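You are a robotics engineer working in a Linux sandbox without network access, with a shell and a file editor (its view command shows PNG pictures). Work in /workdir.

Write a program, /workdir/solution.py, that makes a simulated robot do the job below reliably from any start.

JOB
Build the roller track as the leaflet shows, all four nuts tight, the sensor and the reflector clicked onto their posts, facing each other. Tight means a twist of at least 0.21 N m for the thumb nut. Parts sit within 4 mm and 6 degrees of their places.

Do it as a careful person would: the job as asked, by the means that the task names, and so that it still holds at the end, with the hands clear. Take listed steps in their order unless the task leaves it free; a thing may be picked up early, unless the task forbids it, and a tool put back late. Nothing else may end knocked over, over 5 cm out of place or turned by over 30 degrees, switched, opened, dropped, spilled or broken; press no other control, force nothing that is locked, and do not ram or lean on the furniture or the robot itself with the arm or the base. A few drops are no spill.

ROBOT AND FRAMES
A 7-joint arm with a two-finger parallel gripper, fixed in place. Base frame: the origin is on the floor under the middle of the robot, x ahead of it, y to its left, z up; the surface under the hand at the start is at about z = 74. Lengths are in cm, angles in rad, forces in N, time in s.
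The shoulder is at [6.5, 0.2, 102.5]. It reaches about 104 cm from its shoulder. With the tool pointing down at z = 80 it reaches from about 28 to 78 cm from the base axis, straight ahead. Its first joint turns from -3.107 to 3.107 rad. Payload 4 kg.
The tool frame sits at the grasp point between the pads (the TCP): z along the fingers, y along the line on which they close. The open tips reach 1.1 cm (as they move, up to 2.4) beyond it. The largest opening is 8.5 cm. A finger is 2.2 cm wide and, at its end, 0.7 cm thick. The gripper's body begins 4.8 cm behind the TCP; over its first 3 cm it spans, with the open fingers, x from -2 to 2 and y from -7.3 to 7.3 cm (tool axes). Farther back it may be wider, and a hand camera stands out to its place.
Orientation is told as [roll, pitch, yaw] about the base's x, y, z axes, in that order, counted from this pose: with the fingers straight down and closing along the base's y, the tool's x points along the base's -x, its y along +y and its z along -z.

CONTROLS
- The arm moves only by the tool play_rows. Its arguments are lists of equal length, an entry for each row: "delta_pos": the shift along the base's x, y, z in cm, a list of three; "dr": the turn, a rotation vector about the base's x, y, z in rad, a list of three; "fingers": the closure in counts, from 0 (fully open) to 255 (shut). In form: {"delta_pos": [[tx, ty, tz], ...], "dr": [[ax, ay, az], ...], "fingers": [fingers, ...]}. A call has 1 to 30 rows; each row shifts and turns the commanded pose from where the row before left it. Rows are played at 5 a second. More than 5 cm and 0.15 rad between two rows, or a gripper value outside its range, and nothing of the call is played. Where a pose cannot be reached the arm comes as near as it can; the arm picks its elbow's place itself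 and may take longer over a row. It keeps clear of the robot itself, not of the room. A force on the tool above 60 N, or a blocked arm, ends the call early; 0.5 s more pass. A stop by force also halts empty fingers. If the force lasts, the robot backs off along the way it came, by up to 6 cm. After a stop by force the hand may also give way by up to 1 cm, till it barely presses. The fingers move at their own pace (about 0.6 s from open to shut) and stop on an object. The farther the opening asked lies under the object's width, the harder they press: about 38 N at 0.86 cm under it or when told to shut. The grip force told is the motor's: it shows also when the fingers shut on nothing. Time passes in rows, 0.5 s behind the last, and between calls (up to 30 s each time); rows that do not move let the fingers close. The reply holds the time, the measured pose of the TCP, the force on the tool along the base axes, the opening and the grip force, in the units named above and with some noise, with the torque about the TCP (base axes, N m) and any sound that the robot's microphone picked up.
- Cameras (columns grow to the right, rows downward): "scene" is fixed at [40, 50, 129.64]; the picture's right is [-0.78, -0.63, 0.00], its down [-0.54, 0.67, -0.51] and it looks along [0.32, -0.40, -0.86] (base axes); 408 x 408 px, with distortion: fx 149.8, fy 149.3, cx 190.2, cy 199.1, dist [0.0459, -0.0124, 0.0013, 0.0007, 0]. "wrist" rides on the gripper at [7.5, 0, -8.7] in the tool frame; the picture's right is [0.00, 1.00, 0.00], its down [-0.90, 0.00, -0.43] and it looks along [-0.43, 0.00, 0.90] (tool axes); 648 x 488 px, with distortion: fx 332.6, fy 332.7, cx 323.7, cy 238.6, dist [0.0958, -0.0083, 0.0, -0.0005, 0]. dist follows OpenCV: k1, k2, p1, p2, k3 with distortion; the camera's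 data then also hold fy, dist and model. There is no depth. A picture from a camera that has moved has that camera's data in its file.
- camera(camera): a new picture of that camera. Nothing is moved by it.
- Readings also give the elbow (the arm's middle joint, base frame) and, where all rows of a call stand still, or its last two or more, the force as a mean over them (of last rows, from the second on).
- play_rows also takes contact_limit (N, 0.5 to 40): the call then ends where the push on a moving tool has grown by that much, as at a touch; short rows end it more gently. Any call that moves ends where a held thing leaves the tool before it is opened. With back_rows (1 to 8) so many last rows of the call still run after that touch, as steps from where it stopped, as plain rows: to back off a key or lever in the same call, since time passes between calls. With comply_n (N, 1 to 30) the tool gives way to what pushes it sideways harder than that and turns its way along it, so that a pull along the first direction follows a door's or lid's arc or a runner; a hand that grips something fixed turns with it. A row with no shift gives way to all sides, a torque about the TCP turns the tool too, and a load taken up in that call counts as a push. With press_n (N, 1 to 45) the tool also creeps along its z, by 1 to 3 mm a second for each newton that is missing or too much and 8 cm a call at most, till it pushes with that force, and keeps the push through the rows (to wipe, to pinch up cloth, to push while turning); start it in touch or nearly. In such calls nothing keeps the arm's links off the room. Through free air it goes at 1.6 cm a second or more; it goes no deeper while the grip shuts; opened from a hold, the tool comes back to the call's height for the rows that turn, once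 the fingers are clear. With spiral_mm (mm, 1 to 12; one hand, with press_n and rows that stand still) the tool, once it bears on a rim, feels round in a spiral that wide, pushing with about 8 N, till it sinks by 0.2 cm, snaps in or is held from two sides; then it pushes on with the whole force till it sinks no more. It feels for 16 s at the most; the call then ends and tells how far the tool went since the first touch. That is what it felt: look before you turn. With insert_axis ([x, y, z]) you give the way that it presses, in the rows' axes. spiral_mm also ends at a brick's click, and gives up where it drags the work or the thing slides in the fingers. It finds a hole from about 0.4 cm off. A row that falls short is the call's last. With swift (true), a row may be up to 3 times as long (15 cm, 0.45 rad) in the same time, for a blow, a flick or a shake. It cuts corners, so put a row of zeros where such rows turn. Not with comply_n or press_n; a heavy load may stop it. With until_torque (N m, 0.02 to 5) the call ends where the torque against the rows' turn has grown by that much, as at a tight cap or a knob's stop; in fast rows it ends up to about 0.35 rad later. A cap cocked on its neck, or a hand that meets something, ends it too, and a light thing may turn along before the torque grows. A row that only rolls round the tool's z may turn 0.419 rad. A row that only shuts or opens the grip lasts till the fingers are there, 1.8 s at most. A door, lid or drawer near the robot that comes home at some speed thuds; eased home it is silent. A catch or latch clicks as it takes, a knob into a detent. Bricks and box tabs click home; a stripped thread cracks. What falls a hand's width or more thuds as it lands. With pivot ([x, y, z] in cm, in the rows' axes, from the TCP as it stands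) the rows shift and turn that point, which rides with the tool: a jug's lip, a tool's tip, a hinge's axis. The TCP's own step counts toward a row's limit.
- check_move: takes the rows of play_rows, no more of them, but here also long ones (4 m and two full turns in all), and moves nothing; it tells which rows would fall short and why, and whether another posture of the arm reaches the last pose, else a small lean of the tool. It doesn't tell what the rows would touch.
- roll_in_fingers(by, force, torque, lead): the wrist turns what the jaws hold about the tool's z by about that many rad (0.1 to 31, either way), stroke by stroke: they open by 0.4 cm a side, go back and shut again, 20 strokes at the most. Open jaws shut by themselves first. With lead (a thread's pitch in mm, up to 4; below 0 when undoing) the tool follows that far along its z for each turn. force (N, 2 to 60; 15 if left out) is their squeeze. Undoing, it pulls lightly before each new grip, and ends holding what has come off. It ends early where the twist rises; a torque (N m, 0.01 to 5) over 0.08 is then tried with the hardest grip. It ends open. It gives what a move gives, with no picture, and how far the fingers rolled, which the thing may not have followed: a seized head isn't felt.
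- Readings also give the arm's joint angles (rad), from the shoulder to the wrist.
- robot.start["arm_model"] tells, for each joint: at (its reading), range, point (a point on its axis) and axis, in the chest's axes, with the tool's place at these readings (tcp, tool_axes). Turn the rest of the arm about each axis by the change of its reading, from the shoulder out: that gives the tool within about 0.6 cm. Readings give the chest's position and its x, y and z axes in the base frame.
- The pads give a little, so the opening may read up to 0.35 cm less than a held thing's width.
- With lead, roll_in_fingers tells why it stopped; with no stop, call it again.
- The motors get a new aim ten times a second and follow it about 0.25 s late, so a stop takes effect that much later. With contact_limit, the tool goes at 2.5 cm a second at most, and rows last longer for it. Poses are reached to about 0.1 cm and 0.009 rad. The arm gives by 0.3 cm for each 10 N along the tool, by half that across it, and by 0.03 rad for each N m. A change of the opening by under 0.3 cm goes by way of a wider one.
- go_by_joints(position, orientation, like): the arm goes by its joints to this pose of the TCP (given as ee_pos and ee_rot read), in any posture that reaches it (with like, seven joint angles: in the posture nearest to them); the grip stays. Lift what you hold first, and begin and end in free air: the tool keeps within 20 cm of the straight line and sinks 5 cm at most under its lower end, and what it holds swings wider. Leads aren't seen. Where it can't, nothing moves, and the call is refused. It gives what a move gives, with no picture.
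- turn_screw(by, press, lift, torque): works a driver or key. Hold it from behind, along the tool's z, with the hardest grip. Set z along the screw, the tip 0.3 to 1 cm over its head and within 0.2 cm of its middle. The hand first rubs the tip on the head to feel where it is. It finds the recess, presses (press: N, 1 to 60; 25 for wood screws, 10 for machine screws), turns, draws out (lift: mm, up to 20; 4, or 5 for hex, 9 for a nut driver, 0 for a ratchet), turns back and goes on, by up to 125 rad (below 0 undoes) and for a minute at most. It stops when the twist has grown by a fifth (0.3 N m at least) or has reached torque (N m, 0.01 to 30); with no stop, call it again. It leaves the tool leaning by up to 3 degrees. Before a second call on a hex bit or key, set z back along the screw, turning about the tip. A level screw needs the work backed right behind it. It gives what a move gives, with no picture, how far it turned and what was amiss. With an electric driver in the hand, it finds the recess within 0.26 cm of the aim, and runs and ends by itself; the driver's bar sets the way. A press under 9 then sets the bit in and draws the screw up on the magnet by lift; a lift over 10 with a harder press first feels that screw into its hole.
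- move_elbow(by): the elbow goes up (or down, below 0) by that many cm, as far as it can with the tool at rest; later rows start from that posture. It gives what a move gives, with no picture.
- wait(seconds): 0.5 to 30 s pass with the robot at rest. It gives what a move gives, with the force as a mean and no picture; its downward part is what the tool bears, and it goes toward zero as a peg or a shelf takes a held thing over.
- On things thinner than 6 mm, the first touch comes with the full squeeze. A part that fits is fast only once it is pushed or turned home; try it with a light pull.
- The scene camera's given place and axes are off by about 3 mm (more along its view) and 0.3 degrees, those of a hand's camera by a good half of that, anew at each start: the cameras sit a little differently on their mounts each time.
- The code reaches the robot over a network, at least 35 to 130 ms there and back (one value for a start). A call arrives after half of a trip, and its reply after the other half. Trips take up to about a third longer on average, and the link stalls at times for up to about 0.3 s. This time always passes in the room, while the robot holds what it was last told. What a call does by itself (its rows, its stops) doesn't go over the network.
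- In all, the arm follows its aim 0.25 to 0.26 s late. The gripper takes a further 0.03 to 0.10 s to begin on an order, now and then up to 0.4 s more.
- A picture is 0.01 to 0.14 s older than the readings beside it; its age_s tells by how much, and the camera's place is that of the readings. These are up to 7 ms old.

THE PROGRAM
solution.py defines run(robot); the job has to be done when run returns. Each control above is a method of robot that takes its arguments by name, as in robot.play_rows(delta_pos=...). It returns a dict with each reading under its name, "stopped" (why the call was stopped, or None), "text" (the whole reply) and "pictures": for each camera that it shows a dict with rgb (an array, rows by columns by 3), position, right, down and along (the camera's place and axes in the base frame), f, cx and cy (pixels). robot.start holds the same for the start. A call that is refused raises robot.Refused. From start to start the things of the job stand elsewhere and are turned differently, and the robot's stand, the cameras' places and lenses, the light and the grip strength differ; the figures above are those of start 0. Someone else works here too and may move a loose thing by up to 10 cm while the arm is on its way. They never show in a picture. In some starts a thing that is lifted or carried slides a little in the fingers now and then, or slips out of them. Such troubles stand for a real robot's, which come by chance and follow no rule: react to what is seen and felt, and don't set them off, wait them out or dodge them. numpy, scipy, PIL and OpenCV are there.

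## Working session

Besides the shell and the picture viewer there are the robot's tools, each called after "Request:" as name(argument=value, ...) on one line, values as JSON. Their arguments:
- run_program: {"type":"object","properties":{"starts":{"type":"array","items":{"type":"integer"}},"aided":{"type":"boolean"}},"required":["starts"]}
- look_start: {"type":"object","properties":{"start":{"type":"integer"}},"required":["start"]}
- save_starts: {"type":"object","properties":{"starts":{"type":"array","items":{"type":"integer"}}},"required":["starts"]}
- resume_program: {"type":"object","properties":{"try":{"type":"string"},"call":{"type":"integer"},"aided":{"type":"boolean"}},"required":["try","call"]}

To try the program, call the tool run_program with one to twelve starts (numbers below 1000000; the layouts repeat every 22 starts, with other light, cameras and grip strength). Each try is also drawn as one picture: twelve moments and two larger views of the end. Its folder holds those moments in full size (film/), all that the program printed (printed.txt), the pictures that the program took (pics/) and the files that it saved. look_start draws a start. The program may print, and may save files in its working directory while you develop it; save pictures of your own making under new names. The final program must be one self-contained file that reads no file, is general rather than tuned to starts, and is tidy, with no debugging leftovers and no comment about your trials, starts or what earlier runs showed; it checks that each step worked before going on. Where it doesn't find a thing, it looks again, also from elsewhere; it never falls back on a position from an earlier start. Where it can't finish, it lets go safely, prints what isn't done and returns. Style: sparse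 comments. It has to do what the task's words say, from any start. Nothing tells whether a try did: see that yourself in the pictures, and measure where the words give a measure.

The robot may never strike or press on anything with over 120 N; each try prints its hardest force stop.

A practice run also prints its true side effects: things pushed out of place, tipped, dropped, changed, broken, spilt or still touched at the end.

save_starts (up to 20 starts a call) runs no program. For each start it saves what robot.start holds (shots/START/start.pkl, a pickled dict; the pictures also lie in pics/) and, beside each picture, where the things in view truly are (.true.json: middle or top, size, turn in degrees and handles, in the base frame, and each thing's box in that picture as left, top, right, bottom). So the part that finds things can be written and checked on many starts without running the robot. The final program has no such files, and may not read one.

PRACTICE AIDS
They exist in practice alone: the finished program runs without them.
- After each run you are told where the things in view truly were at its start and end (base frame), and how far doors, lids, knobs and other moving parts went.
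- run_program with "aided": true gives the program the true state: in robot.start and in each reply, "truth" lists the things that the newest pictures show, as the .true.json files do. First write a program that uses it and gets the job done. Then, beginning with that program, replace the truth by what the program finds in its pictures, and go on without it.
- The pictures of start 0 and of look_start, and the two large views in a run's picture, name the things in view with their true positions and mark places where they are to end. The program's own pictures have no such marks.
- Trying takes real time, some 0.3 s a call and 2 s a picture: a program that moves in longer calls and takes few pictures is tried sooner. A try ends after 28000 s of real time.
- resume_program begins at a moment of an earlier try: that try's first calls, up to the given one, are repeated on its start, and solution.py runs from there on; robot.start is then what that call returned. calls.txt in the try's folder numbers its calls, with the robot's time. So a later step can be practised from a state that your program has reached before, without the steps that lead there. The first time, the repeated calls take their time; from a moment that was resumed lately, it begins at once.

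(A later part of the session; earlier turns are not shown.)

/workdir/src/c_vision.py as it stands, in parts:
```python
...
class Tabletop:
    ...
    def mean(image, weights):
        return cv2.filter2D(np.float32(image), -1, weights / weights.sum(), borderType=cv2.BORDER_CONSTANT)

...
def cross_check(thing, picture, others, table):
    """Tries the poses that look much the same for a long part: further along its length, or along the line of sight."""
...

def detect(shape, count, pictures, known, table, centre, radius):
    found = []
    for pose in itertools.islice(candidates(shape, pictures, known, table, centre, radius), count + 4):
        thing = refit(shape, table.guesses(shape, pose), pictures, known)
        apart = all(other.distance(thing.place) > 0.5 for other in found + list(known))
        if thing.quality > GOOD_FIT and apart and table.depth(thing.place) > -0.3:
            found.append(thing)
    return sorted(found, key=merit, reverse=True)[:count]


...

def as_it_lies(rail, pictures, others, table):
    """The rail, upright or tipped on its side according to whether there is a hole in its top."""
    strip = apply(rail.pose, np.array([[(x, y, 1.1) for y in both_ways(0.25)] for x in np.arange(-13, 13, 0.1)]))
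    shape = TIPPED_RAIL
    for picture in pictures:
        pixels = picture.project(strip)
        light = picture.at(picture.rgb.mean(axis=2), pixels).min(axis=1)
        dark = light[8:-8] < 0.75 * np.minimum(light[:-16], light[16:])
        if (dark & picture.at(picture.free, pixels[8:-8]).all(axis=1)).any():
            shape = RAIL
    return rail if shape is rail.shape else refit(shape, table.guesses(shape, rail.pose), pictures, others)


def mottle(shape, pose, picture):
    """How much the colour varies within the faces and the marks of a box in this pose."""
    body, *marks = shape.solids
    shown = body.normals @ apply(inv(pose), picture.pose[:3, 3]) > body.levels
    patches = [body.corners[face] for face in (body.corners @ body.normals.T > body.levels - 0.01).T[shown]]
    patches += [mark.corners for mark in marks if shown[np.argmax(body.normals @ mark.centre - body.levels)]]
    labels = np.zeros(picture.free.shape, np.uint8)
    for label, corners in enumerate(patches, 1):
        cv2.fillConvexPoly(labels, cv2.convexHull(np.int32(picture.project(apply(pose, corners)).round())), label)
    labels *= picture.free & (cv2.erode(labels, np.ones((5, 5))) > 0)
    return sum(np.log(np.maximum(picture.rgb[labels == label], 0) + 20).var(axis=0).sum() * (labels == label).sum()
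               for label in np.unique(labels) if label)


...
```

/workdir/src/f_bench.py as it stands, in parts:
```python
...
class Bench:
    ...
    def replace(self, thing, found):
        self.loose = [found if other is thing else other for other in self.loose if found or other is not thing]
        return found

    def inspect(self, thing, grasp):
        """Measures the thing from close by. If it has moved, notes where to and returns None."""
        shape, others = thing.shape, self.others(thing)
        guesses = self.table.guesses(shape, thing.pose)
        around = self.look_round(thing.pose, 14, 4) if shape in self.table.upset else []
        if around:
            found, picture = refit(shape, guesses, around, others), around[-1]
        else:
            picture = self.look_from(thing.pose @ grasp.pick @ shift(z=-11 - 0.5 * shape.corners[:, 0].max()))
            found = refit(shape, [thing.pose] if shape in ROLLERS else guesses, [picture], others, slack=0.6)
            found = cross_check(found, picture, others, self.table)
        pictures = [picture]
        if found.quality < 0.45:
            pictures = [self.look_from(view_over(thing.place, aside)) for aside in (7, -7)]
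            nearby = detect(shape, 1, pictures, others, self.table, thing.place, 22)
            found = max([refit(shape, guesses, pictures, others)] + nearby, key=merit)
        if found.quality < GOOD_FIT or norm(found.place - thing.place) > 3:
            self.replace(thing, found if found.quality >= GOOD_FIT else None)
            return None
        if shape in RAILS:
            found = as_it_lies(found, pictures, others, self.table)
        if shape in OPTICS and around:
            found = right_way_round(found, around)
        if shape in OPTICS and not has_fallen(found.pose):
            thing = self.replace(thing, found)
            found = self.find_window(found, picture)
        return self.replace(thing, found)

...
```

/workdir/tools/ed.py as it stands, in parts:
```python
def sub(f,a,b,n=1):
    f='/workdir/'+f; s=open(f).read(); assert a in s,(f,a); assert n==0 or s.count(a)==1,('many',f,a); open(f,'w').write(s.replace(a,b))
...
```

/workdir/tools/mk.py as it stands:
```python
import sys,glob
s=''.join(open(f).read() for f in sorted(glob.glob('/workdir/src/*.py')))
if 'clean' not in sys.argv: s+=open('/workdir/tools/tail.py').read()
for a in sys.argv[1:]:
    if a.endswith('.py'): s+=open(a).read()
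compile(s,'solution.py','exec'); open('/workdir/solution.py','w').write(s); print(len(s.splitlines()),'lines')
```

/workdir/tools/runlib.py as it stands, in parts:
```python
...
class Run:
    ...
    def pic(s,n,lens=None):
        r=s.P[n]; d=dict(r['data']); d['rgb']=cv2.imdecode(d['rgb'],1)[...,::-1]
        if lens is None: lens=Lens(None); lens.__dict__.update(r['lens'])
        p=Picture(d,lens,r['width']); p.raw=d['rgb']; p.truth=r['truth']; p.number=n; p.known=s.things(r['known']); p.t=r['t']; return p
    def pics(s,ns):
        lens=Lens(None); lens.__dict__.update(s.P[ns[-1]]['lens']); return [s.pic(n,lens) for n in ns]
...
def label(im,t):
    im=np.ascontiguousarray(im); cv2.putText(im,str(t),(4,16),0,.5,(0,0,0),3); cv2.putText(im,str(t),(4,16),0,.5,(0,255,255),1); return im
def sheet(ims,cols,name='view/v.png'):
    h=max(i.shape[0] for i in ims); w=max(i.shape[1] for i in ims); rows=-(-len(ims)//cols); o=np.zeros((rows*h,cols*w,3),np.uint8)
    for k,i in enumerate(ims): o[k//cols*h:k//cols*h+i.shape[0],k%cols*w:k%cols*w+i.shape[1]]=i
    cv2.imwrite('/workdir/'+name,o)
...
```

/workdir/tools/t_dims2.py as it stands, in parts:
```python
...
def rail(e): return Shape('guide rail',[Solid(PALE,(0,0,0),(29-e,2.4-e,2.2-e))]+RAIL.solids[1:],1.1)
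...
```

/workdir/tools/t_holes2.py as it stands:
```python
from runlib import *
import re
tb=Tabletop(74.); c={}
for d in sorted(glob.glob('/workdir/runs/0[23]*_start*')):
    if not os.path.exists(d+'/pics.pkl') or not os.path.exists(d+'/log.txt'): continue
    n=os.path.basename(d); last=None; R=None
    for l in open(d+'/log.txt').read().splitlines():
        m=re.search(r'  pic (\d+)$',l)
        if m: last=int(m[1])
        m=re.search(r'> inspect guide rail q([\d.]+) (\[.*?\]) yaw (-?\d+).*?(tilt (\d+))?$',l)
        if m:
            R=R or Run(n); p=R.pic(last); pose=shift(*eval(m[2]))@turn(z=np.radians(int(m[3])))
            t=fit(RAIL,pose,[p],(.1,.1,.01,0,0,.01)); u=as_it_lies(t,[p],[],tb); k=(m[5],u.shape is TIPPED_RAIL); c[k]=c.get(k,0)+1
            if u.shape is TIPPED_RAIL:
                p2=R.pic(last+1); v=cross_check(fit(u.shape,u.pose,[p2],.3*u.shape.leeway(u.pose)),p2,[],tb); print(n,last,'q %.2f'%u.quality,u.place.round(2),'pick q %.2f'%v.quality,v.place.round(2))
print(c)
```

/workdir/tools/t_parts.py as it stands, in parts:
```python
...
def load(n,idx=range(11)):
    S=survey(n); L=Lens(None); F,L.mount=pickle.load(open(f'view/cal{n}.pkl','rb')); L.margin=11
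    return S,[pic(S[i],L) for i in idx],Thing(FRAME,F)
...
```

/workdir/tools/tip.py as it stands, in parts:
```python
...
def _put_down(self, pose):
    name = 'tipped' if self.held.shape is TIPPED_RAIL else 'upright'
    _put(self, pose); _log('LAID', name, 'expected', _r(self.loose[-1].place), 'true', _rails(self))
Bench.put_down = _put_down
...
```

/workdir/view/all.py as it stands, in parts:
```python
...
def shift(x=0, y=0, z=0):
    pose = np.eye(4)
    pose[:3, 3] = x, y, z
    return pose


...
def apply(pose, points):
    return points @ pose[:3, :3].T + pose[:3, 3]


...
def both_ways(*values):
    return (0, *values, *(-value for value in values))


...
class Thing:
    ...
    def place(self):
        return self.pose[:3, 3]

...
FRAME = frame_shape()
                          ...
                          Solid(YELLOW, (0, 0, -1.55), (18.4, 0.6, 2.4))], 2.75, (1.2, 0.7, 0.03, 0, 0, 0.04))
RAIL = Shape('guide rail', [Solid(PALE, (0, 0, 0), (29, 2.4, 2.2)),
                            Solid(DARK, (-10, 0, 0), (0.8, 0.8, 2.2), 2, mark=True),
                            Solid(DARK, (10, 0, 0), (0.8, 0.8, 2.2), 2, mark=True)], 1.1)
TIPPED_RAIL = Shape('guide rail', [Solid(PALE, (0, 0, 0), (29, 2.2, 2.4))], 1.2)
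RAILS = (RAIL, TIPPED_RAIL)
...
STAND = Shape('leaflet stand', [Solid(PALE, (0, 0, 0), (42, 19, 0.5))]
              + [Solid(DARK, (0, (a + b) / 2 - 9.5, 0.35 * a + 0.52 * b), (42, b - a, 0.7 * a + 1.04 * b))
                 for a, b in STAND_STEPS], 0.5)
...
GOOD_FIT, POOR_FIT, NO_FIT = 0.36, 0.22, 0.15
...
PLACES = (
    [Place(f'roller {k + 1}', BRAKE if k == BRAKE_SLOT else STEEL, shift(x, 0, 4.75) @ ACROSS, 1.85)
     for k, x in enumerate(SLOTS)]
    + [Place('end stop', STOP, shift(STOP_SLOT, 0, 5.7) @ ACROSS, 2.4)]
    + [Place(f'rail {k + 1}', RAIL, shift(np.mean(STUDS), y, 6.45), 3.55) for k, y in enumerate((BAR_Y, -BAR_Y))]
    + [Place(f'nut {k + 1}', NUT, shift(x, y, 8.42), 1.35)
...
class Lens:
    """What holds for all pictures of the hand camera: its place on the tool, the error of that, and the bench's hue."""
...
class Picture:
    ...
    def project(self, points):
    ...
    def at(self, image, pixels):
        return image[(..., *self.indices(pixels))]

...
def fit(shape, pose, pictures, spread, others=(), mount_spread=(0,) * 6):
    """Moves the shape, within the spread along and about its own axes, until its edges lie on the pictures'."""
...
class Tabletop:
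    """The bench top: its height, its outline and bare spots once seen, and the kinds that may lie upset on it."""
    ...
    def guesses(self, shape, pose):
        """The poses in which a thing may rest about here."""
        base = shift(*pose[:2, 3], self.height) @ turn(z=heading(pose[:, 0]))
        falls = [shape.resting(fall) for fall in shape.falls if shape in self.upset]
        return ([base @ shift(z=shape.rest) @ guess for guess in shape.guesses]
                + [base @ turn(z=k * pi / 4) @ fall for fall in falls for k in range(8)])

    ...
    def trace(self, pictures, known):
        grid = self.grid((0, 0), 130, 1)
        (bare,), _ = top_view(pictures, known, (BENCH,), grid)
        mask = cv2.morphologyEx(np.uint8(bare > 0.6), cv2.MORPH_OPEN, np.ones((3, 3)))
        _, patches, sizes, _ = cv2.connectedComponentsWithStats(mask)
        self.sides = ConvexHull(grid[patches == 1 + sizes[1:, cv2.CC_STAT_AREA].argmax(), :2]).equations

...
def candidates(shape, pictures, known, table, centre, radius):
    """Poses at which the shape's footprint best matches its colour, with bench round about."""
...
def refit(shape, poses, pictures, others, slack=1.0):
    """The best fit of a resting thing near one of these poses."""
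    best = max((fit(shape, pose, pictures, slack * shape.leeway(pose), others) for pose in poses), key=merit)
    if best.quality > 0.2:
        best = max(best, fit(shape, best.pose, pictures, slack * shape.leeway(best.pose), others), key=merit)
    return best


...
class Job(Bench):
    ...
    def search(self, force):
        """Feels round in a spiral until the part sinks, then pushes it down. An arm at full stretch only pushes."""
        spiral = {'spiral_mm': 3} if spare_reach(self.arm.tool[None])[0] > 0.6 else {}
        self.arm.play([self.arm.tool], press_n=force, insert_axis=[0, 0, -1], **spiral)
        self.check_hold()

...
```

```bash
cd /workdir; for s in 180 181 182 183 189 190 191 193; do echo "== $s"; grep -hE "LAID|STUDY|CASE|RESULT|!!|^ +guide rail q" runs/032_start$s/log.txt | sed -E 's/^ +//; s/ err \[[^]]*\]//; s/guide rail/rail/; s/expected/exp/' | cut -c1-150 | awk 'NR>2' | grep -v "STUDY upright q 1.00.*tilt 0" | sed -E 's/RESULT ok (rail .).*/OK \1/; s/^[0-9.]+ //' | tr '\n' ';' | cut -c1-900; echo; done
```

```text
== 180
STUDY upright q 0.98 yaw -5.0 tilt 0;LAID tipped exp [47.01, 36.06, 75.1] true [([48.0, 35.9, 75.2], -93.0, 90), ([58.1, 47.5, 75.1], 81.0, 0)];CASE rail 1 [47.01, 36.06, 75.1];STUDY tipped q 1.00 yaw -93.0 tilt 90;LAID tipped exp [48.92, 35.79, 75.1] true [([49.0, 35.8, 75.1], -103.0, 0), ([58.1, 47.5, 75.1], 81.0, 0)];STUDY upright q 0.97 yaw -103.0 tilt 0;OK rail 1;STUDY upright q 0.99 yaw 81.0 tilt 0;LAID tipped exp [56.83, 45.47, 75.1] true [([57.4, -3.0, 80.5], 94.0, 0), ([56.2, 45.6, 75.2], 57.0, 90)];CASE rail 2 [56.83, 45.47, 75.1];!! mount no rail is in sight;rail q0.36 [56.24, 45.64, 75.1] yaw 57 yaw 57.0 tilt 90;STUDY tipped q 1.00 yaw 57.0 tilt 90;LAID tipped exp [53.28, 48.61, 75.1] true [([57.4, -3.0, 80.5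], 94.0, 0), ([53.1, 48.8, 75.1], 49.0, 0)];STUDY upright q 0.98 yaw 49.0 tilt 0;OK rail 2;

== 181
STUDY upright q 0.94 yaw 0.0 tilt 0;LAID tipped exp [59.29, 40.69, 75.1] true [([56.0, 23.2, 75.1], 5.0, 0), ([59.8, 40.3, 75.2], 45.0, 90)];CASE rail 1 [59.29, 40.69, 75.1];STUDY tipped q 1.00 yaw 45.0 tilt 90;LAID tipped exp [55.34, -44.67, 75.1] true [([56.0, 23.2, 75.1], 5.0, 0), ([55.3, -44.6, 75.1], -45.0, 0)];STUDY upright q 0.88 yaw -45.0 tilt 0;OK rail 1;STUDY upright q 0.93 yaw 5.0 tilt 0;LAID tipped exp [54.87, 29.53, 75.1] true [([54.3, 29.8, 75.2], 61.0, 90), ([75.1, 3.2, 80.5], 89.0, 0)];CASE rail 2 [54.87, 29.53, 75.1];rail q0.43 [54.31, 29.8, 75.16] yaw 61 yaw 61.0 tilt 90;!! mount no rail is in sight;rail q0.38 [54.29, 29.91, 75.12] yaw 61 yaw 61.0 tilt 90;STUDY tipped q 1.00 yaw 61.0 tilt 90;LAID tipped exp [53.21, 30.5, 75.1] true [([53.3, 30.4, 75.1], 58.0, 0), ([75.1, 3.2, 80.5], 89.0, 0)];STUDY upright q 0.93 yaw 58.0 tilt 0;OK rail 2;

== 182
STUDY upright q 0.96 yaw -7.0 tilt 0;LAID tipped exp [51.65, 46.93, 75.1] true [([51.6, 46.8, 75.2], 21.0, 90), ([58.0, 20.2, 75.1], -5.0, 0)];CASE rail 1 [51.65, 46.93, 75.1];STUDY tipped q 0.91 yaw 21.0 tilt 90;LAID tipped exp [51.85, 45.07, 75.1] true [([51.6, 44.9, 75.1], -9.0, 0), ([58.0, 20.2, 75.1], -5.0, 0)];STUDY upright q 0.84 yaw -9.0 tilt 0;OK rail 1;STUDY upright q 0.96 yaw -5.0 tilt 0;LAID tipped exp [58.39, 19.09, 75.1] true [([62.7, -6.9, 80.5], 89.0, 0), ([58.2, 19.6, 75.2], 23.0, 90)];CASE rail 2 [58.39, 19.09, 75.1];rail q0.50 [58.2, 19.66, 75.21] yaw 24 yaw 23.0 tilt 90;STUDY tipped q 0.82 yaw 23.0 tilt 90;LAID tipped exp [58.0, 19.06, 75.1] true [([62.7, -6.9, 80.5], 89.0, 0), ([57.8, 19.1, 75.1], 180.0, 0)];STUDY upright q 0.95 yaw 180.0 tilt 0;OK rail 2;

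== 183
STUDY upright q 0.88 yaw 0.0 tilt 0;LAID tipped exp [51.87, -40.98, 75.1] true [([52.5, -40.8, 75.2], 173.0, 90), ([62.0, 43.2, 75.1], 2.0, 0)];CASE rail 1 [51.87, -40.98, 75.1];STUDY tipped q 0.79 yaw 173.0 tilt 90;LAID tipped exp [52.0, -41.06, 75.1] true [];STUDY upright q 0.80 ;OK rail 1;STUDY upright q 0.96 yaw 2.0 tilt 0;LAID tipped exp [47.86, 47.02, 75.1] true [([62.8, 12.2, 80.5], 84.0, 180), ([47.5, 47.3, 75.2], 172.0, 90)];CASE rail 2 [47.86, 47.02, 75.1];rail q0.44 [47.47, 47.38, 75.14] yaw 172 yaw 172.0 tilt 90;STUDY tipped q 0.81 yaw 172.0 tilt 90;LAID tipped exp [47.89, 47.07, 75.1] true [];STUDY upright q 0.93 ;OK rail 2;

== 189
STUDY upright q 0.92 yaw -178.0 tilt 0;!! travel the rail slipped out of the fingers;CASE harness failed the rail slipped out of the fingers;CASE rail 1 None;STUDY upright q 0.88 yaw 0.0 tilt 0;!! pick something is in the way of the fingers at the rail;STUDY upright q 0.95 yaw -171.0 tilt 0;OK rail 1;LAID tipped exp [62.47, 31.13, 75.1] true [([62.3, 31.7, 75.2], 28.0, 90), ([75.4, 3.0, 80.5], -91.0, 0)];CASE rail 2 [62.47, 31.13, 75.1];rail q0.43 [62.19, 31.82, 75.13] yaw 28 yaw 28.0 tilt 90;STUDY tipped q 0.76 yaw 28.0 tilt 90;LAID tipped exp [64.37, 29.13, 75.1] true [([64.4, 29.4, 75.1], 23.0, 180), ([75.4, 3.0, 80.5], -91.0, 0)];STUDY upright q 0.77 yaw 23.0 tilt 180;OK rail 2;

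== 190
STUDY upright q 0.94 yaw -7.0 tilt 0;LAID tipped exp [51.44, -50.82, 75.1] true [([75.0, 47.4, 75.1], 0.0, 0), ([51.7, -50.4, 75.2], -34.0, 90)];CASE rail 1 [51.44, -50.82, 75.1];STUDY tipped q 1.00 yaw -34.0 tilt 90;LAID tipped exp [51.53, -49.18, 75.1] true [];STUDY upright q 0.98 ;OK rail 1;STUDY upright q 0.82 yaw 0.0 tilt 0;LAID tipped exp [68.49, 41.14, 75.1] true [([68.1, 41.5, 75.2], 30.0, 90), ([69.4, 6.9, 80.5], -97.0, 180)];CASE rail 2 [68.49, 41.14, 75.1];rail q0.43 [68.07, 41.56, 75.14] yaw 30 yaw 30.0 tilt 90;STUDY tipped q 1.00 yaw 30.0 tilt 90;LAID tipped exp [59.11, 39.7, 75.1] true [([58.7, 39.9, 75.1], -71.0, 180), ([69.4, 6.9, 80.5], -97.0, 180)];STUDY upright q 0.95 yaw -71.0 tilt 180;OK rail 2;

== 191
STUDY upright q 0.96 yaw -4.0 tilt 0;LAID tipped exp [51.86, 32.98, 75.1] true [([52.0, 32.3, 75.2], 8.0, 90), ([56.2, 52.1, 75.1], 179.0, 0)];CASE rail 1 [51.86, 32.98, 75.1];STUDY tipped q 1.00 yaw 8.0 tilt 90;LAID tipped exp [47.93, 32.94, 75.1] true [];STUDY upright q 0.97 ;OK rail 1;STUDY upright q 0.94 yaw 179.0 tilt 0;LAID tipped exp [47.06, 43.7, 75.1] true [([63.7, 12.6, 80.5], 99.0, 180), ([47.4, 44.6, 75.2], 108.0, 90)];CASE rail 2 [47.06, 43.7, 75.1];rail q0.39 [47.43, 44.6, 75.17] yaw 108 yaw 108.0 tilt 90;STUDY tipped q 1.00 yaw 108.0 tilt 90;LAID tipped exp [47.95, 32.94, 75.1] true [];STUDY upright q 0.97 ;OK rail 2;

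== 193
STUDY upright q 0.97 yaw 1.0 tilt 0;!! pick the rail is not where it was;CASE harness failed the rail is not where it was;CASE rail 1 None;STUDY upright q 0.99 yaw 0.0 tilt 0;OK rail 1;STUDY upright q 0.94 yaw 0.0 tilt 0;LAID tipped exp [51.25, 46.65, 75.1] true [([52.0, 46.2, 75.2], 49.0, 90), ([61.5, 17.4, 80.5], 97.0, 0)];CASE rail 2 [51.25, 46.65, 75.1];rail q0.42 [51.91, 46.1, 75.09] yaw 49 yaw 49.0 tilt 90;STUDY tipped q 1.00 yaw 49.0 tilt 90;LAID tipped exp [49.49, 48.79, 75.1] true [([49.5, 49.1, 75.1], 33.0, 180), ([61.5, 17.4, 80.5], 97.0, 0)];STUDY upright q 0.93 yaw 33.0 tilt 180;OK rail 2;
```

```bash
cd /workdir/tools; export OMP_NUM_THREADS=1; python - <<'E'
from runlib import *
ims=[]
for n in ('032_start193','032_start190','032_start189'):
    R=Run(n); seen=set()
    for f in R.F:
        if f['who']=='pick' and f['shape']=='guide rail':
            p=R.pic(f['pics'][0]); T=[t for t in p.truth if t['name']=='guide rail']
            if not T: continue
            t=min(T,key=lambda t:norm(np.array(t['centre'])-f['found'][:3,3]))
            if t['tilt']==90 or t['tilt'] in seen: continue
            px=p.project(apply(f['found'],np.array([[-10,0,1.1],[10,0,1.1]]))); ok=p.at(p.free,px)
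            if not ok.any(): continue
            seen.add(t['tilt']); c=px[ok][0].astype(int); im=cv2.getRectSubPix(np.ascontiguousarray(p.raw[...,::-1]),(90,90),(float(c[0]),float(c[1])))
            ims.append(label(cv2.resize(im,None,fx=3,fy=3,interpolation=cv2.INTER_CUBIC),f"{n[-3:]} tilt {t['tilt']}"))
sheet(ims,3)
E
ls /workdir/runs/007_start0 2>/dev/null | head; ls /workdir/view | grep -i leaf
```

```text
leafA.png
leafB.png
```

View /workdir/view/v.png

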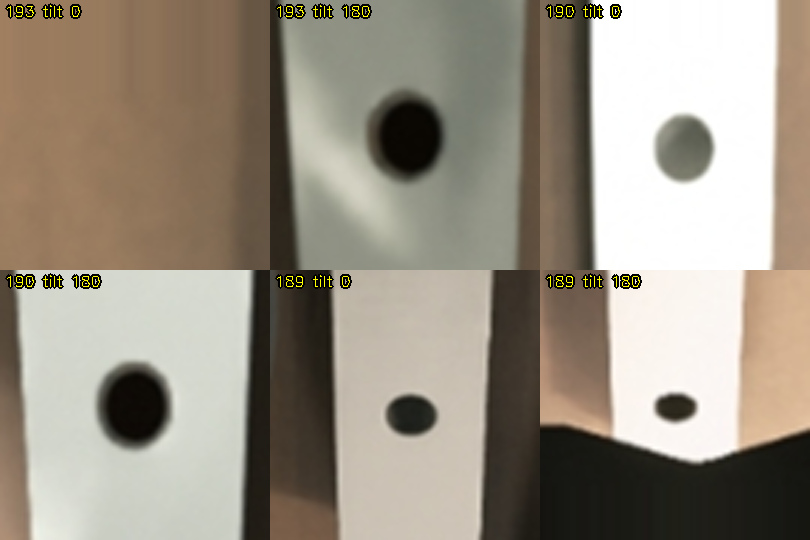

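```bash
cd /workdir/tools; export OMP_NUM_THREADS=1; cat > t_tipdet.py <<'E'
from runlib import *
import re
for d in sorted(glob.glob('/workdir/runs/'+sys.argv[1])):
    n=os.path.basename(d); R=Run(n); last=None; L=open(d+'/log.txt').read().splitlines(); first=True
    for l in L:
        m=re.search(r'  pic (\d+)$',l)
        if m: last=int(m[1])
        if '> survey' in l:
            if first and n.startswith('032'): first=False; continue
            P=R.pics(list(range(last-7,last+1))); after=R.pic(min(last+1,len(R.P)-1)).known
            fr=[t for t in after if t.shape is FRAME][0]
            known=[t for t in after if t.shape in (FRAME,STAND) or t.place[2]>78.5]
            tb=Tabletop(74.); tb.trace(P,known); T=[t for p in P for t in p.truth if t['name']=='guide rail']; o=[]
            for pose in itertools.islice(candidates(RAIL,P,known,tb,fr.place,70),6):
                a=refit(RAIL,tb.guesses(RAIL,pose),P,known); b=refit(TIPPED_RAIL,tb.guesses(TIPPED_RAIL,a.pose),P,known)
                t=min(T,key=lambda t:norm(t['centre']-b.place)); k='F' if norm(t['centre']-b.place)>2 else 'T%d'%t['tilt']
                o.append('%s %.2f/%.2f'%(k,a.quality,b.quality))
            print(n,' | '.join(o),flush=True)
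            if not n.startswith('032'): break
E
(timeout 550 python t_tipdet.py "03[02]_start*" > /tmp/a.txt 2>&1 &  timeout 550 python t_tipdet.py "02[46]_start*" > /tmp/b.txt 2>&1; wait); cat /tmp/a.txt /tmp/b.txt | sed 's/_start/ /'
```

```text
030 156 T0 0.83/0.73 | T0 0.75/0.77 | F 0.09/0.14 | F 0.20/0.19 | F 0.17/0.25 | F 0.15/0.25
030 157 T0 0.83/0.74 | T0 0.87/0.77 | F 0.03/0.14 | F 0.20/0.32 | F 0.16/0.24 | F 0.25/0.37
030 158 T0 0.71/0.68 | T0 0.87/0.81 | F 0.04/0.17 | F 0.26/0.41 | F 0.16/0.20 | F 0.14/0.23
030 159 T0 0.85/0.76 | T0 0.86/0.78 | F 0.02/0.04 | F 0.28/0.42 | F 0.17/0.28 | F 0.24/0.37
030 160 T0 0.85/0.79 | T0 0.84/0.78 | F 0.02/0.04 | F 0.14/0.13 | F 0.19/0.26 | F 0.15/0.23
030 161 T0 0.80/0.78 | T0 0.83/0.74 | F 0.03/0.08 | F 0.20/0.21 | F 0.14/0.16 | F 0.15/0.22
030 162 T0 0.86/0.92 | T0 0.80/0.73 | F 0.15/0.19 | F 0.03/0.03 | F 0.17/0.24 | F 0.25/0.29
030 163 T0 0.81/0.86 | T0 0.60/0.45 | F 0.01/0.02 | F 0.20/0.18 | F 0.23/0.25 | F 0.12/0.17
030 164 T0 0.83/0.73 | T0 0.84/0.81 | F 0.16/0.06 | F 0.17/0.23 | F 0.24/0.33 | F 0.02/0.03
030 165 T0 0.83/0.78 | T0 0.83/0.78 | F 0.03/0.04 | F 0.23/0.37 | F 0.27/0.40 | F 0.25/0.41
030 166 T0 0.81/0.72 | T0 0.83/0.76 | F 0.02/0.02 | F 0.20/0.22 | F 0.13/0.15 | F 0.18/0.18
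030 167 T0 0.80/0.77 | T0 0.88/0.80 | F 0.15/0.17 | F 0.03/0.05 | F 0.22/0.34 | F 0.16/0.23
032 180 T90 0.36/0.62 | F 0.11/0.38 | F 0.18/0.22 | F 0.24/0.19 | F 0.15/0.22 | F 0.11/0.21
032 180 T90 0.34/0.66 | F 0.24/0.21 | F 0.15/0.23 | F 0.17/0.20 | F 0.11/0.19 | F 0.17/0.19
032 180 T90 0.36/0.60 | F 0.04/0.16 | F 0.13/0.18 | F 0.18/0.31 | F 0.11/0.17 | F 0.17/0.28
032 181 T90 0.43/0.75 | F 0.03/0.22 | F 0.16/0.24 | F 0.17/0.29 | F 0.21/0.28 | F 0.15/0.20
032 181 T90 0.38/0.72 | F 0.18/0.21 | F 0.02/0.03 | F 0.16/0.23 | F 0.17/0.27 | F 0.22/0.43
032 182 T90 0.49/0.86 | F 0.04/0.17 | F 0.19/0.30 | F 0.13/0.16 | F 0.19/0.18 | F 0.18/0.27
032 183 T90 0.43/0.83 | F 0.18/0.40 | F 0.08/0.14 | F 0.21/0.21 | F 0.17/0.20 | F 0.20/0.21
032 189 T90 0.42/0.80 | F 0.15/0.24 | F 0.17/0.21 | F 0.22/0.33 | F 0.11/0.17 | F 0.27/0.34
032 190 T90 0.43/0.92 | F 0.10/0.24 | F 0.18/0.26 | F 0.10/0.13 | F 0.13/0.20 | F 0.23/0.29
032 191 T90 0.39/0.70 | F 0.08/0.12 | F 0.20/0.26 | F 0.14/0.17 | F 0.07/0.10 | F 0.16/0.23
032 193 T90 0.42/0.77 | F 0.16/0.26 | F 0.16/0.33 | F 0.12/0.13 | F 0.17/0.23 | F 0.17/0.23
024 115 T0 0.78/0.70 | T0 0.81/0.74 | F 0.30/0.40 | F 0.04/0.05 | F 0.23/0.34 | F 0.14/0.22
024 118 T0 0.88/0.91 | T0 0.82/0.73 | F 0.15/0.19 | F 0.28/0.34 | F 0.18/0.27 | F 0.06/0.09
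024 122 T0 0.78/0.69 | T0 0.83/0.77 | F 0.02/0.02 | F 0.21/0.23 | F 0.17/0.17 | F 0.13/0.19
024 123 T0 0.83/0.80 | T0 0.84/0.81 | F 0.17/0.22 | F 0.17/0.21 | F 0.21/0.35 | F 0.16/0.22
024 124 T0 0.82/0.79 | T0 0.96/0.93 | F 0.02/0.03 | F 0.33/0.52 | F 0.17/0.18 | F 0.16/0.21
024 125 T0 0.84/0.90 | T0 0.84/0.77 | F 0.02/0.21 | F 0.13/0.19 | F 0.12/0.15 | F 0.14/0.20
024 126 T0 0.84/0.73 | T0 0.84/0.76 | F 0.04/0.06 | F 0.20/0.23 | F 0.30/0.45 | F 0.20/0.26
024 127 T0 0.83/0.74 | T0 0.81/0.73 | F 0.21/0.34 | F 0.22/0.35 | F 0.17/0.24 | F 0.22/0.24
024 128 T0 0.85/0.76 | T0 0.84/0.77 | F 0.26/0.28 | F 0.31/0.44 | F 0.03/0.14 | F 0.17/0.23
024 129 T0 0.83/0.71 | T0 0.81/0.79 | F 0.04/0.07 | F 0.16/0.15 | F 0.31/0.40 | F 0.26/0.24
024 130 T0 0.65/0.67 | T0 0.78/0.70 | F 0.10/0.18 | F 0.18/0.28 | F 0.16/0.29 | F 0.03/0.22
024 131 T0 0.87/0.72 | T0 0.89/0.80 | F 0.17/0.27 | F 0.04/0.06 | F 0.18/0.26 | F 0.09/0.14
026 132 T0 0.83/0.76 | T0 0.78/0.75 | F 0.01/0.02 | F 0.13/0.16 | F 0.22/0.30 | F 0.24/0.28
026 133 T0 0.75/0.81 | T0 0.84/0.78 | F 0.20/0.30 | F 0.03/0.05 | F 0.18/0.24 | F 0.19/0.35
026 134 T0 0.81/0.74 | T0 0.80/0.75 | F 0.03/0.14 | F 0.14/0.17 | F 0.11/0.15 | F 0.15/0.22
026 135 T0 0.85/0.78 | T0 0.86/0.80 | F 0.03/0.14 | F 0.20/0.33 | F 0.19/0.23 | F 0.12/0.16
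026 136 T0 0.68/0.66 | T0 0.87/0.80 | F 0.04/0.16 | F 0.25/0.39 | F 0.15/0.18 | F 0.14/0.22
026 137 T0 0.85/0.78 | T0 0.88/0.82 | F 0.03/0.04 | F 0.29/0.43 | F 0.22/0.24 | F 0.24/0.36
026 138 T0 0.87/0.77 | T0 0.84/0.76 | F 0.02/0.04 | F 0.13/0.18 | F 0.18/0.28 | F 0.16/0.23
026 139 T0 0.83/0.80 | T0 0.84/0.78 | F 0.02/0.05 | F 0.17/0.21 | F 0.16/0.23 | F 0.24/0.38
026 140 T0 0.87/0.91 | T0 0.77/0.71 | F 0.15/0.19 | F 0.05/0.09 | F 0.17/0.28 | F 0.15/0.23
026 141 T0 0.78/0.84 | T0 0.50/0.39 | F 0.01/0.02 | F 0.11/0.18 | F 0.21/0.25 | F 0.22/0.18
026 142 T0 0.82/0.74 | T0 0.86/0.81 | F 0.22/0.32 | F 0.15/0.21 | F 0.16/0.25 | F 0.02/0.02
026 143 T0 0.85/0.77 | T0 0.85/0.78 | F 0.04/0.07 | F 0.24/0.38 | F 0.28/0.41 | F 0.26/0.41
```

```bash
cd /workdir/tools; export OMP_NUM_THREADS=1; cat > /tmp/e3.py <<'E'
import sys,re; sys.path.insert(0,'/workdir/tools')
import os; os.chdir('/workdir')
from ed import sub
s=open('src/c_vision.py').read()
a=s.index('def as_it_lies('); b=s.index('def mottle(')
s=s[:a]+s[b:]
open('src/c_vision.py','w').write(s)
sub('src/c_vision.py',"""def detect(shape, count, pictures, known, table, centre, radius):
""","""def shows_hole(rail, picture):
    strip = np.array([[(x, y, 1.1) for y in both_ways(0.25)] for x in np.arange(-13, 13, 0.1)])
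    pixels = picture.project(apply(rail.pose, strip))
    light = picture.at(picture.rgb.mean(axis=2), pixels).min(axis=1)
    dark = light[8:-8] < 0.75 * np.minimum(light[:-16], light[16:])
    return (dark & picture.at(picture.free, pixels[8:-8]).all(axis=1)).any()


def as_it_lies(thing, pictures, others, table):
    \"\"\"Tells a rail that is tipped on its side, with no hole in its top, from an upright one.\"\"\"
    if thing.shape not in RAILS:
        return thing
    upright, tipped = (thing if shape is thing.shape else refit(shape, table.guesses(shape, thing.pose), pictures, others)
                       for shape in RAILS)
    plain = tipped.quality > 0.55 and not any(shows_hole(tipped, picture) for picture in pictures)
    return tipped if plain else upright


def detect(shape, count, pictures, known, table, centre, radius):
""".replace("""    upright, tipped = (thing if shape is thing.shape else refit(shape, table.guesses(shape, thing.pose), pictures, others)
                       for shape in RAILS)
""","""    upright, tipped = (thing if shape is thing.shape
                       else refit(shape, table.guesses(shape, thing.pose), pictures, others) for shape in RAILS)
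"""))
sub('src/c_vision.py',"""        thing = refit(shape, table.guesses(shape, pose), pictures, known)
        apart""","""        thing = as_it_lies(refit(shape, table.guesses(shape, pose), pictures, known), pictures, known, table)
        apart""")
sub('src/f_bench.py',"""            found = cross_check(found, picture, others, self.table)
        pictures = [picture]
""","""            found = as_it_lies(cross_check(found, picture, others, self.table), [picture], others, self.table)
""")
sub('src/f_bench.py',"""        if shape in RAILS:
            found = as_it_lies(found, pictures, others, self.table)
""","")
E
python /tmp/e3.py
python - <<'E'
s=open('t_tipdet.py').read()
a=s.index("            for pose in itertools"); b=s.index("            print(n,")
s=s[:a]+"""            for b in detect(RAIL,3,P,known,tb,fr.place,70):
                t=min(T,key=lambda t:norm(t['centre']-b.place)); k='F' if norm(t['centre']-b.place)>2 else 'T%d'%t['tilt']
                o.append('%s %s %.2f'%(k,'tip' if b.shape is TIPPED_RAIL else 'up',b.quality))
"""+s[b:]
open('t_tipdet2.py','w').write(s)
s=open('t_holes2.py').read()
s=s.replace("if u.shape is TIPPED_RAIL:","if u.shape is TIPPED_RAIL and m[5]!='90' or u.shape is RAIL and m[5]=='90':")
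open('t_holes2.py','w').write(s)
E
(timeout 550 python t_tipdet2.py "03[02]_start*" > /tmp/a.txt 2>&1 &  (timeout 300 python t_tipdet2.py "02[46]_start*"; python t_holes2.py) > /tmp/b.txt 2>&1; wait); grep -h "^032" /tmp/a.txt; cat /tmp/a.txt /tmp/b.txt | grep -v "^032" | grep -vE "^[0-9_a-z]+ T0 up [0-9.]+ \| T0 up [0-9.]+$"; cat /tmp/a.txt /tmp/b.txt | grep -cE "^[0-9_a-z]+ T0 up [0-9.]+ \| T0 up [0-9.]+$"
```

```text
032_start180 T90 tip 0.62
032_start180 T90 tip 0.66
032_start180 T90 tip 0.60
032_start181 T90 tip 0.75
032_start181 T90 tip 0.72
032_start182 T90 tip 0.86
032_start183 T90 tip 0.83
032_start189 T90 tip 0.80
032_start190 T90 tip 0.92
032_start191 T90 tip 0.70
032_start193 T90 tip 0.77
{('0', False): 199, ('90', True): 22, (None, False): 5, ('180', False): 3}
36
```

```bash
cd /workdir; python tools/mk.py clean; awk 'length>120' solution.py | wc -l; md5sum solution.py; diff view/solution_031.py solution.py; cp -r src view/src_033; cp solution.py view/solution_033.py
```

```text
1589 lines
0
394fac18031f712d3f2fc83a17035eb4  solution.py
230a231,233
> TIPPED_RAIL = Shape('guide rail', [Solid(PALE, (0, 0, 0), (29, 2.2, 2.4))], 1.2)
> RAILS = (RAIL, TIPPED_RAIL)
> ON_EDGE = (turn(x=0.9), turn(x=-0.9))  # just past the balance of a tipped rail
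568a572,589
> def shows_hole(rail, picture):
>     strip = np.array([[(x, y, 1.1) for y in both_ways(0.25)] for x in np.arange(-13, 13, 0.1)])
>     pixels = picture.project(apply(rail.pose, strip))
>     light = picture.at(picture.rgb.mean(axis=2), pixels).min(axis=1)
>     dark = light[8:-8] < 0.75 * np.minimum(light[:-16], light[16:])
>     return (dark & picture.at(picture.free, pixels[8:-8]).all(axis=1)).any()
> 
> 
> def as_it_lies(thing, pictures, others, table):
>     """Tells a rail that is tipped on its side, with no hole in its top, from an upright one."""
>     if thing.shape not in RAILS:
>         return thing
>     upright, tipped = (thing if shape is thing.shape
>                        else refit(shape, table.guesses(shape, thing.pose), pictures, others) for shape in RAILS)
>     plain = tipped.quality > 0.55 and not any(shows_hole(tipped, picture) for picture in pictures)
>     return tipped if plain else upright
> 
> 
572c593
<         thing = refit(shape, table.guesses(shape, pose), pictures, known)
---
>         thing = as_it_lies(refit(shape, table.guesses(shape, pose), pictures, known), pictures, known, table)
912c933
<     if shape is RAIL:
---
>     if shape in RAILS:
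915c936
<         return 0.3, (0.6, 0.3), both_ways(2, 4, 6, 8), (0, pi), 0.8, 0.4
---
>         return 0.3, (0.6, 0.3) if shape is RAIL else (0,), both_ways(2, 4, 6, 8), (0, pi), 0.8, 0.4
927c948
<     if final and fallen:
---
>     if final and (fallen or shape is TIPPED_RAIL):
992a1014,1028
> def stances(thing):
>     """The ways in which a thing may be set down on its way to standing upright."""
>     if thing.shape is TIPPED_RAIL:
>         return ON_EDGE
>     return (shift(), *thing.shape.falls) if has_fallen(thing.pose) else (shift(),)
> 
> 
> def come_to_rest(shape, pose):
>     """The thing once it is let go in this pose: a rail on its edge sinks onto its face."""
>     if shape is not TIPPED_RAIL or not has_fallen(pose):
>         return Thing(shape, pose)
>     height = apply(pose, shape.corners)[:, 2].min() + RAIL.rest
>     return Thing(RAIL, shift(*pose[:2, 3] + 1.2 * pose[:2, 2], height) @ turn(z=heading(pose[:, 0])))
> 
> 
1154c1190
<             found = cross_check(found, picture, others, self.table)
---
>             found = as_it_lies(cross_check(found, picture, others, self.table), [picture], others, self.table)
1260c1296,1299
<         self.loose.append(Thing(shape, pose))
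---
>         self.loose.append(come_to_rest(shape, pose))
>         if shape is TIPPED_RAIL:
>             self.release()
>             self.arm.move(self.arm.tool @ shift(z=-3), 0.5)  # draws the lower finger out from under it
1264c1303
<         """Free poses on the bench within easy reach, the handiest first."""
---
>         """Free poses on the bench within reach, the handiest first and the cramped or far ones last."""
1270c1309
<         spots, turns = np.repeat(spots[(radii > 36) & (radii < 68)], len(turns), axis=0), np.array(turns)
---
>         spots, turns = np.repeat(spots[(radii > 36) & (radii < 76)], len(turns), axis=0), np.array(turns)
1276c1315,1316
<         free = relief.clearance(outline, 2.0) > 0
---
>         roomy = (relief.clearance(outline, 2.0) > 0) & (norm(spots[:, :2] - SHOULDER[:2], axis=1) < 68)
>         free = relief.clearance(outline, 0.2) > 0
1278c1318
<         order = np.argsort(norm(spots - thing.place, axis=1) + 6 * abs(turns))
---
>         order = np.argsort(norm(spots - thing.place, axis=1) + 6 * abs(turns) + 200 * ~roomy)
1292c1332
<         for stance in (shift(), *shape.falls) if has_fallen(thing.pose) else [shift()]:
---
>         for stance in stances(thing):
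1294,1295c1334,1336
<                 move, laid = best_transfer(options, alike(shape, pose), relief), Thing(shape, pose)
<                 if move and (can_stand_up(laid, relief) if has_fallen(pose) else best_mounting(laid, goals, relief)):
---
>                 move, laid = best_transfer(options, alike(shape, pose), relief), come_to_rest(shape, pose)
>                 fallen = has_fallen(laid.pose)
>                 if move and (can_stand_up(laid, relief) if fallen else best_mounting(laid, goals, relief)):
1297c1338
<                 if pose[2, 2] > thing.pose[2, 2] + 0.5:
---
>                 if shape is TIPPED_RAIL or pose[2, 2] > thing.pose[2, 2] + 0.5:
1313c1354
<             if thing.shape is shape:
---
>             if thing.shape.name == shape.name:
1325c1366
<         if not any(thing.shape is place.shape for thing in self.loose):
---
>         if not any(thing.shape.name == place.shape.name for thing in self.loose):
```

Request:
run_program(starts=[161,169], aided=false)

```text
start 161: the program ran to its end; ended at 1813 s after 471 calls; force stops 0; side effects: none; picture: runs/033_start161/film.png
truly, at the start (base frame, cm): track frame middle [53.7, 11.8, 78.4], turned -96.0 degrees; steel roller middle [39.4, -17.3, 76.4], turned -87.0 degrees; steel roller middle [45.0, -21.4, 76.4], turned -88.0 degrees; steel roller middle [56.0, -20.9, 76.4], turned -88.0 degrees; steel roller middle [61.7, -27.1, 76.3], turned -90.0 degrees; brake roller middle [50.5, -21.1, 76.4], turned -88.0 degrees; steel roller middle [74.6, -24.0, 75.2], turned -135.0 degrees; guide rail middle [51.9, 33.1, 75.1], turned 0.0 degrees; guide rail middle [62.0, 43.2, 75.1], turned 2.0 degrees; end stop middle [33.8, 12.2, 76.7], turned 12.0 degrees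; thumb nut middle [58.8, 57.2, 74.9], turned -8.0 degrees; thumb nut middle [43.4, 41.5, 74.9], turned -58.0 degrees; thumb nut middle [44.7, 62.6, 74.9], turned -58.0 degrees; thumb nut middle [33.5, 32.5, 74.9], turned -91.0 degrees; light sensor middle [46.1, 68.4, 76.1], turned -179.0 degrees; reflector middle [41.9, 55.2, 76.1], turned 146.0 degrees
truly, at the end (base frame, cm): track frame middle [53.6, 11.8, 78.4], turned -96.0 degrees; steel roller middle [54.0, 15.7, 78.8], turned -6.0 degrees; steel roller middle [54.5, 20.7, 78.8], turned -6.0 degrees; steel roller middle [54.9, 25.7, 78.8], turned -6.0 degrees; steel roller middle [53.5, 10.7, 78.8], turned -6.0 degrees; brake roller middle [53.0, 5.8, 78.8], turned -6.0 degrees; steel roller middle [52.7, 0.7, 78.8], turned 174.0 degrees; guide rail middle [44.7, 14.1, 80.5], turned 85.0 degrees; guide rail middle [62.8, 12.4, 80.5], turned 85.0 degrees; end stop middle [52.2, -2.5, 79.7], turned -96.0 degrees; thumb nut middle [43.8, 4.1, 82.5], turned -98.0 degrees; thumb nut middle [63.8, 22.3, 82.5], turned -121.0 degrees; thumb nut middle [45.7, 24.0, 82.5], turned -133.0 degrees; thumb nut middle [61.9, 2.4, 82.5], turned -171.0 degrees; light sensor middle [66.3, 10.0, 82.9], turned -96.0 degrees; reflector middle [41.2, 12.4, 82.9], turned -96.0 degrees
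The roller track is built.

start 169: the program ran to its end; ended at 1956 s after 610 calls; force stops 0; side effects: none; picture: runs/033_start169/film.png
truly, at the start (base frame, cm): track frame middle [55.0, 9.7, 78.4], turned -81.0 degrees; steel roller middle [30.5, -25.3, 75.2], turned -86.0 degrees; steel roller middle [41.2, -21.5, 76.4], turned -90.0 degrees; steel roller middle [52.2, -21.5, 76.4], turned -90.0 degrees; steel roller middle [57.7, -21.5, 76.4], turned -90.0 degrees; brake roller middle [46.7, -21.5, 76.4], turned -90.0 degrees; steel roller middle [72.0, -23.8, 75.2], turned 115.0 degrees; guide rail middle [47.9, 32.7, 75.1], turned -4.0 degrees; guide rail middle [56.2, 52.1, 75.1], turned 179.0 degrees; end stop middle [32.2, -3.7, 76.7], turned 10.0 degrees; thumb nut middle [55.2, 47.3, 74.9], turned 109.0 degrees; thumb nut middle [48.2, 63.2, 74.9], turned -143.0 degrees; thumb nut middle [32.9, 43.2, 74.9], turned 110.0 degrees; thumb nut middle [61.4, 39.8, 74.9], turned 131.0 degrees; light sensor middle [38.6, 43.9, 76.1], turned -126.0 degrees; reflector middle [35.8, 58.4, 76.1], turned 168.0 degrees
truly, at the end (base frame, cm): track frame middle [55.0, 9.7, 78.4], turned -81.0 degrees; steel roller middle [56.8, -1.3, 78.8], turned 9.0 degrees; steel roller middle [53.5, 18.5, 78.8], turned 9.0 degrees; steel roller middle [54.3, 13.5, 78.8], turned 9.0 degrees; steel roller middle [55.1, 8.6, 78.8], turned 9.0 degrees; brake roller middle [56.0, 3.7, 78.8], turned 9.0 degrees; steel roller middle [52.6, 23.4, 78.8], turned -170.0 degrees; guide rail middle [63.6, 12.6, 80.5], turned 99.0 degrees; guide rail middle [45.9, 9.6, 80.5], turned 99.0 degrees; end stop middle [57.3, -4.5, 79.7], turned 100.0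 degrees; thumb nut middle [62.1, 22.4, 82.5], turned 48.0 degrees; thumb nut middle [47.4, -0.2, 82.5], turned 110.0 degrees; thumb nut middle [44.2, 19.5, 82.5], turned 65.0 degrees; thumb nut middle [65.4, 2.7, 82.5], turned 72.0 degrees; light sensor middle [67.7, 11.2, 82.9], turned -81.0 degrees; reflector middle [42.9, 7.1, 82.9], turned -81.0 degrees
rail 2: the frame is not where it was
rail 2: the frame is not where it was
The roller track is built.
```

```bash
cd /workdir; md5sum solution.py; grep -l "frame is not where" runs/*/printed.txt | tr '\n' ' '; echo; ls runs/033_start169/pics | grep wrist.png | sed -n '44,82p' | cut -c1-3 | tr '\n' ' '; echo; python - <<'E'
import json,glob
for f in sorted(glob.glob('/workdir/runs/033_start169/pics/*_wrist.json'))[43:82]:
    d=json.load(open(f)); print(f[-14:-11],[round(v) for v in d['position']],end='; ')
E
```

```text
394fac18031f712d3f2fc83a17035eb4  solution.py
runs/013_start1/printed.txt runs/020_start79/printed.txt runs/033_start169/printed.txt 
255 257 260 268 280 282 284 292 295 302 305 307 309 312 314 323 326 334 336 338 340 343 347 356 366 369 371 379 427 429 431 439 483 485 487 495 540 542 544 
255 [65, -3, 104]; 257 [57, 32, 104]; 260 [58, 32, 88]; 268 [62, 23, 97]; 280 [62, 23, 104]; 282 [62, 52, 105]; 284 [64, 52, 90]; 292 [45, 18, 98]; 295 [64, 52, 90]; 302 [50, 2, 106]; 305 [63, 4, 106]; 307 [60, 18, 106]; 309 [47, 16, 106]; 312 [61, 52, 105]; 314 [65, 52, 89]; 323 [45, 18, 98]; 326 [65, 52, 90]; 334 [50, 1, 106]; 336 [63, 5, 106]; 338 [60, 18, 106]; 340 [47, 15, 106]; 343 [61, 52, 105]; 347 [46, 52, 88]; 356 [44, 20, 97]; 366 [44, 20, 104]; 369 [61, 53, 97]; 371 [60, 52, 87]; 379 [69, 25, 96]; 427 [68, 27, 105]; 429 [68, 44, 97]; 431 [68, 43, 88]; 439 [73, 4, 96]; 483 [73, 4, 105]; 485 [39, 47, 97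]; 487 [39, 47, 88]; 495 [51, 23, 96]; 540 [49, 25, 105]; 542 [50, 67, 98]; 544 [51, 68, 89]; 
```

```bash
cd /workdir/tools; export OMP_NUM_THREADS=1; python - <<'E'
from runlib import *
sheet([label(cv2.resize(cv2.imread(f'/workdir/runs/033_start169/pics/{n}_wrist.png'),None,fx=.65,fy=.65,interpolation=cv2.INTER_AREA),n) for n in (268,284,292,323,347,356)],3)
E
cat ../runs/033_start169/pics/292_wrist.json | head -c 700
```

```text
{"position": [44.71, 17.82, 97.92], "right": [0.9871, 0.16, -0.0084], "down": [0.1555, -0.9435, 0.2928], "along": [0.0389, -0.2902, -0.9562], "f": 332.6, "cx": 323.7, "cy": 238.6, "fy": 332.7, "dist": [0.0958, -0.0083, 0.0, -0.0005, 0], "model": "radial", "age_s": 0.041}
```

View /workdir/view/v.png

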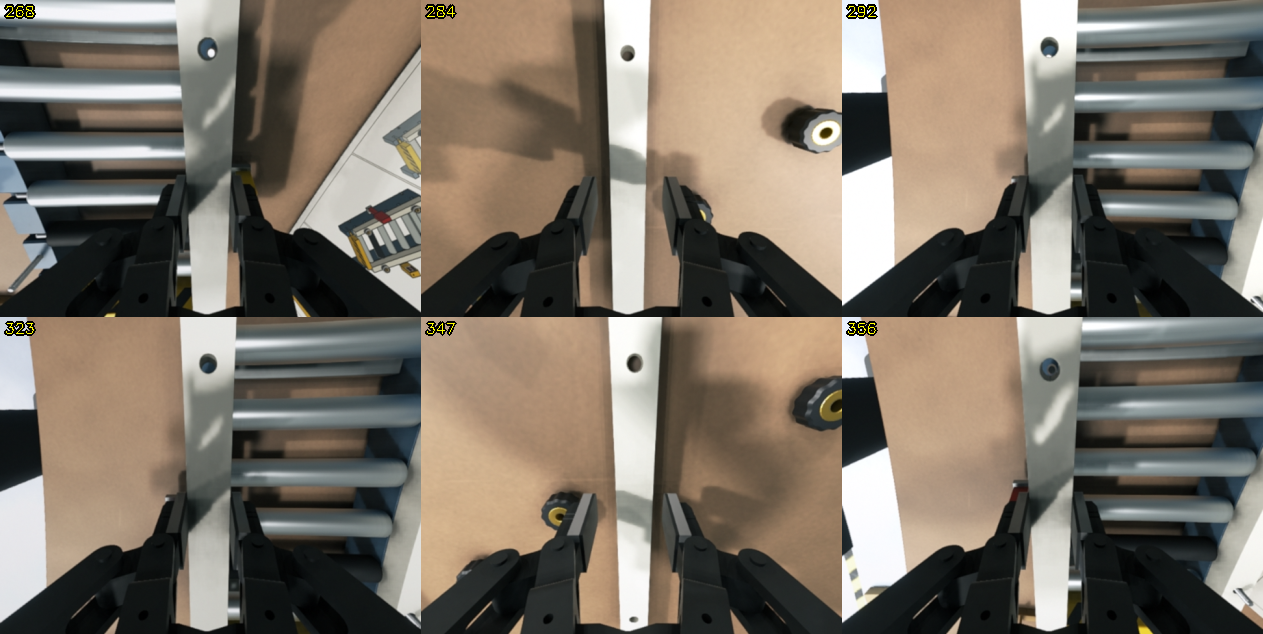

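```bash
cd /workdir/tools; export OMP_NUM_THREADS=1; python - <<'E'
from runlib import *
D='/workdir/runs/033_start169/pics/'
R=Run('032_start191'); lens=Lens(None); lens.__dict__.update(R.P[20]['lens']); lens.mount=np.eye(4); lens.bench_hue=None
def P(n,w):
    d=json.load(open(D+'%03d_wrist.json'%n)); d['rgb']=cv2.imread(D+'%03d_wrist.png'%n)[...,::-1]; return Picture(d,lens,w)
P(4,8.5); F=[t for t in R.pic(20).known if t.shape is FRAME][0].pose
F=fit(FRAME,F,[P(n,8.5) for n in (4,7,9,12,14,17,19)],(.3,.3,0,0,0,.01),mount_spread=(.15,.15,.15,.003,.003,.003)); print('frame',F.place.round(1),round(F.quality,2)); F=F.pose
for n,k in ((268,7),(292,8),(323,8),(356,8)):
    p=P(n,2.3); built=[Thing(q.shape,F@q.pose) for q in PLACES[:k]]
    held=fit(RAIL,shift(z=5.35)@F@PLACES[k].pose,[p],(.5,.3,.3,.02,.02,.02))
    print(n,'rail q %.2f'%held.quality,'frame q %.2f'%fit(FRAME,F,[p],(.1,.1,0,0,0,.003),built+[held]).quality,'limit',NO_FIT)
E
```

```text
frame [55.   9.7 74. ] 0.68
268 rail q 0.76 frame q 0.45 limit 0.15
292 rail q 0.84 frame q 0.14 limit 0.15
323 rail q 0.85 frame q 0.14 limit 0.15
356 rail q 0.75 frame q 0.51 limit 0.15
```

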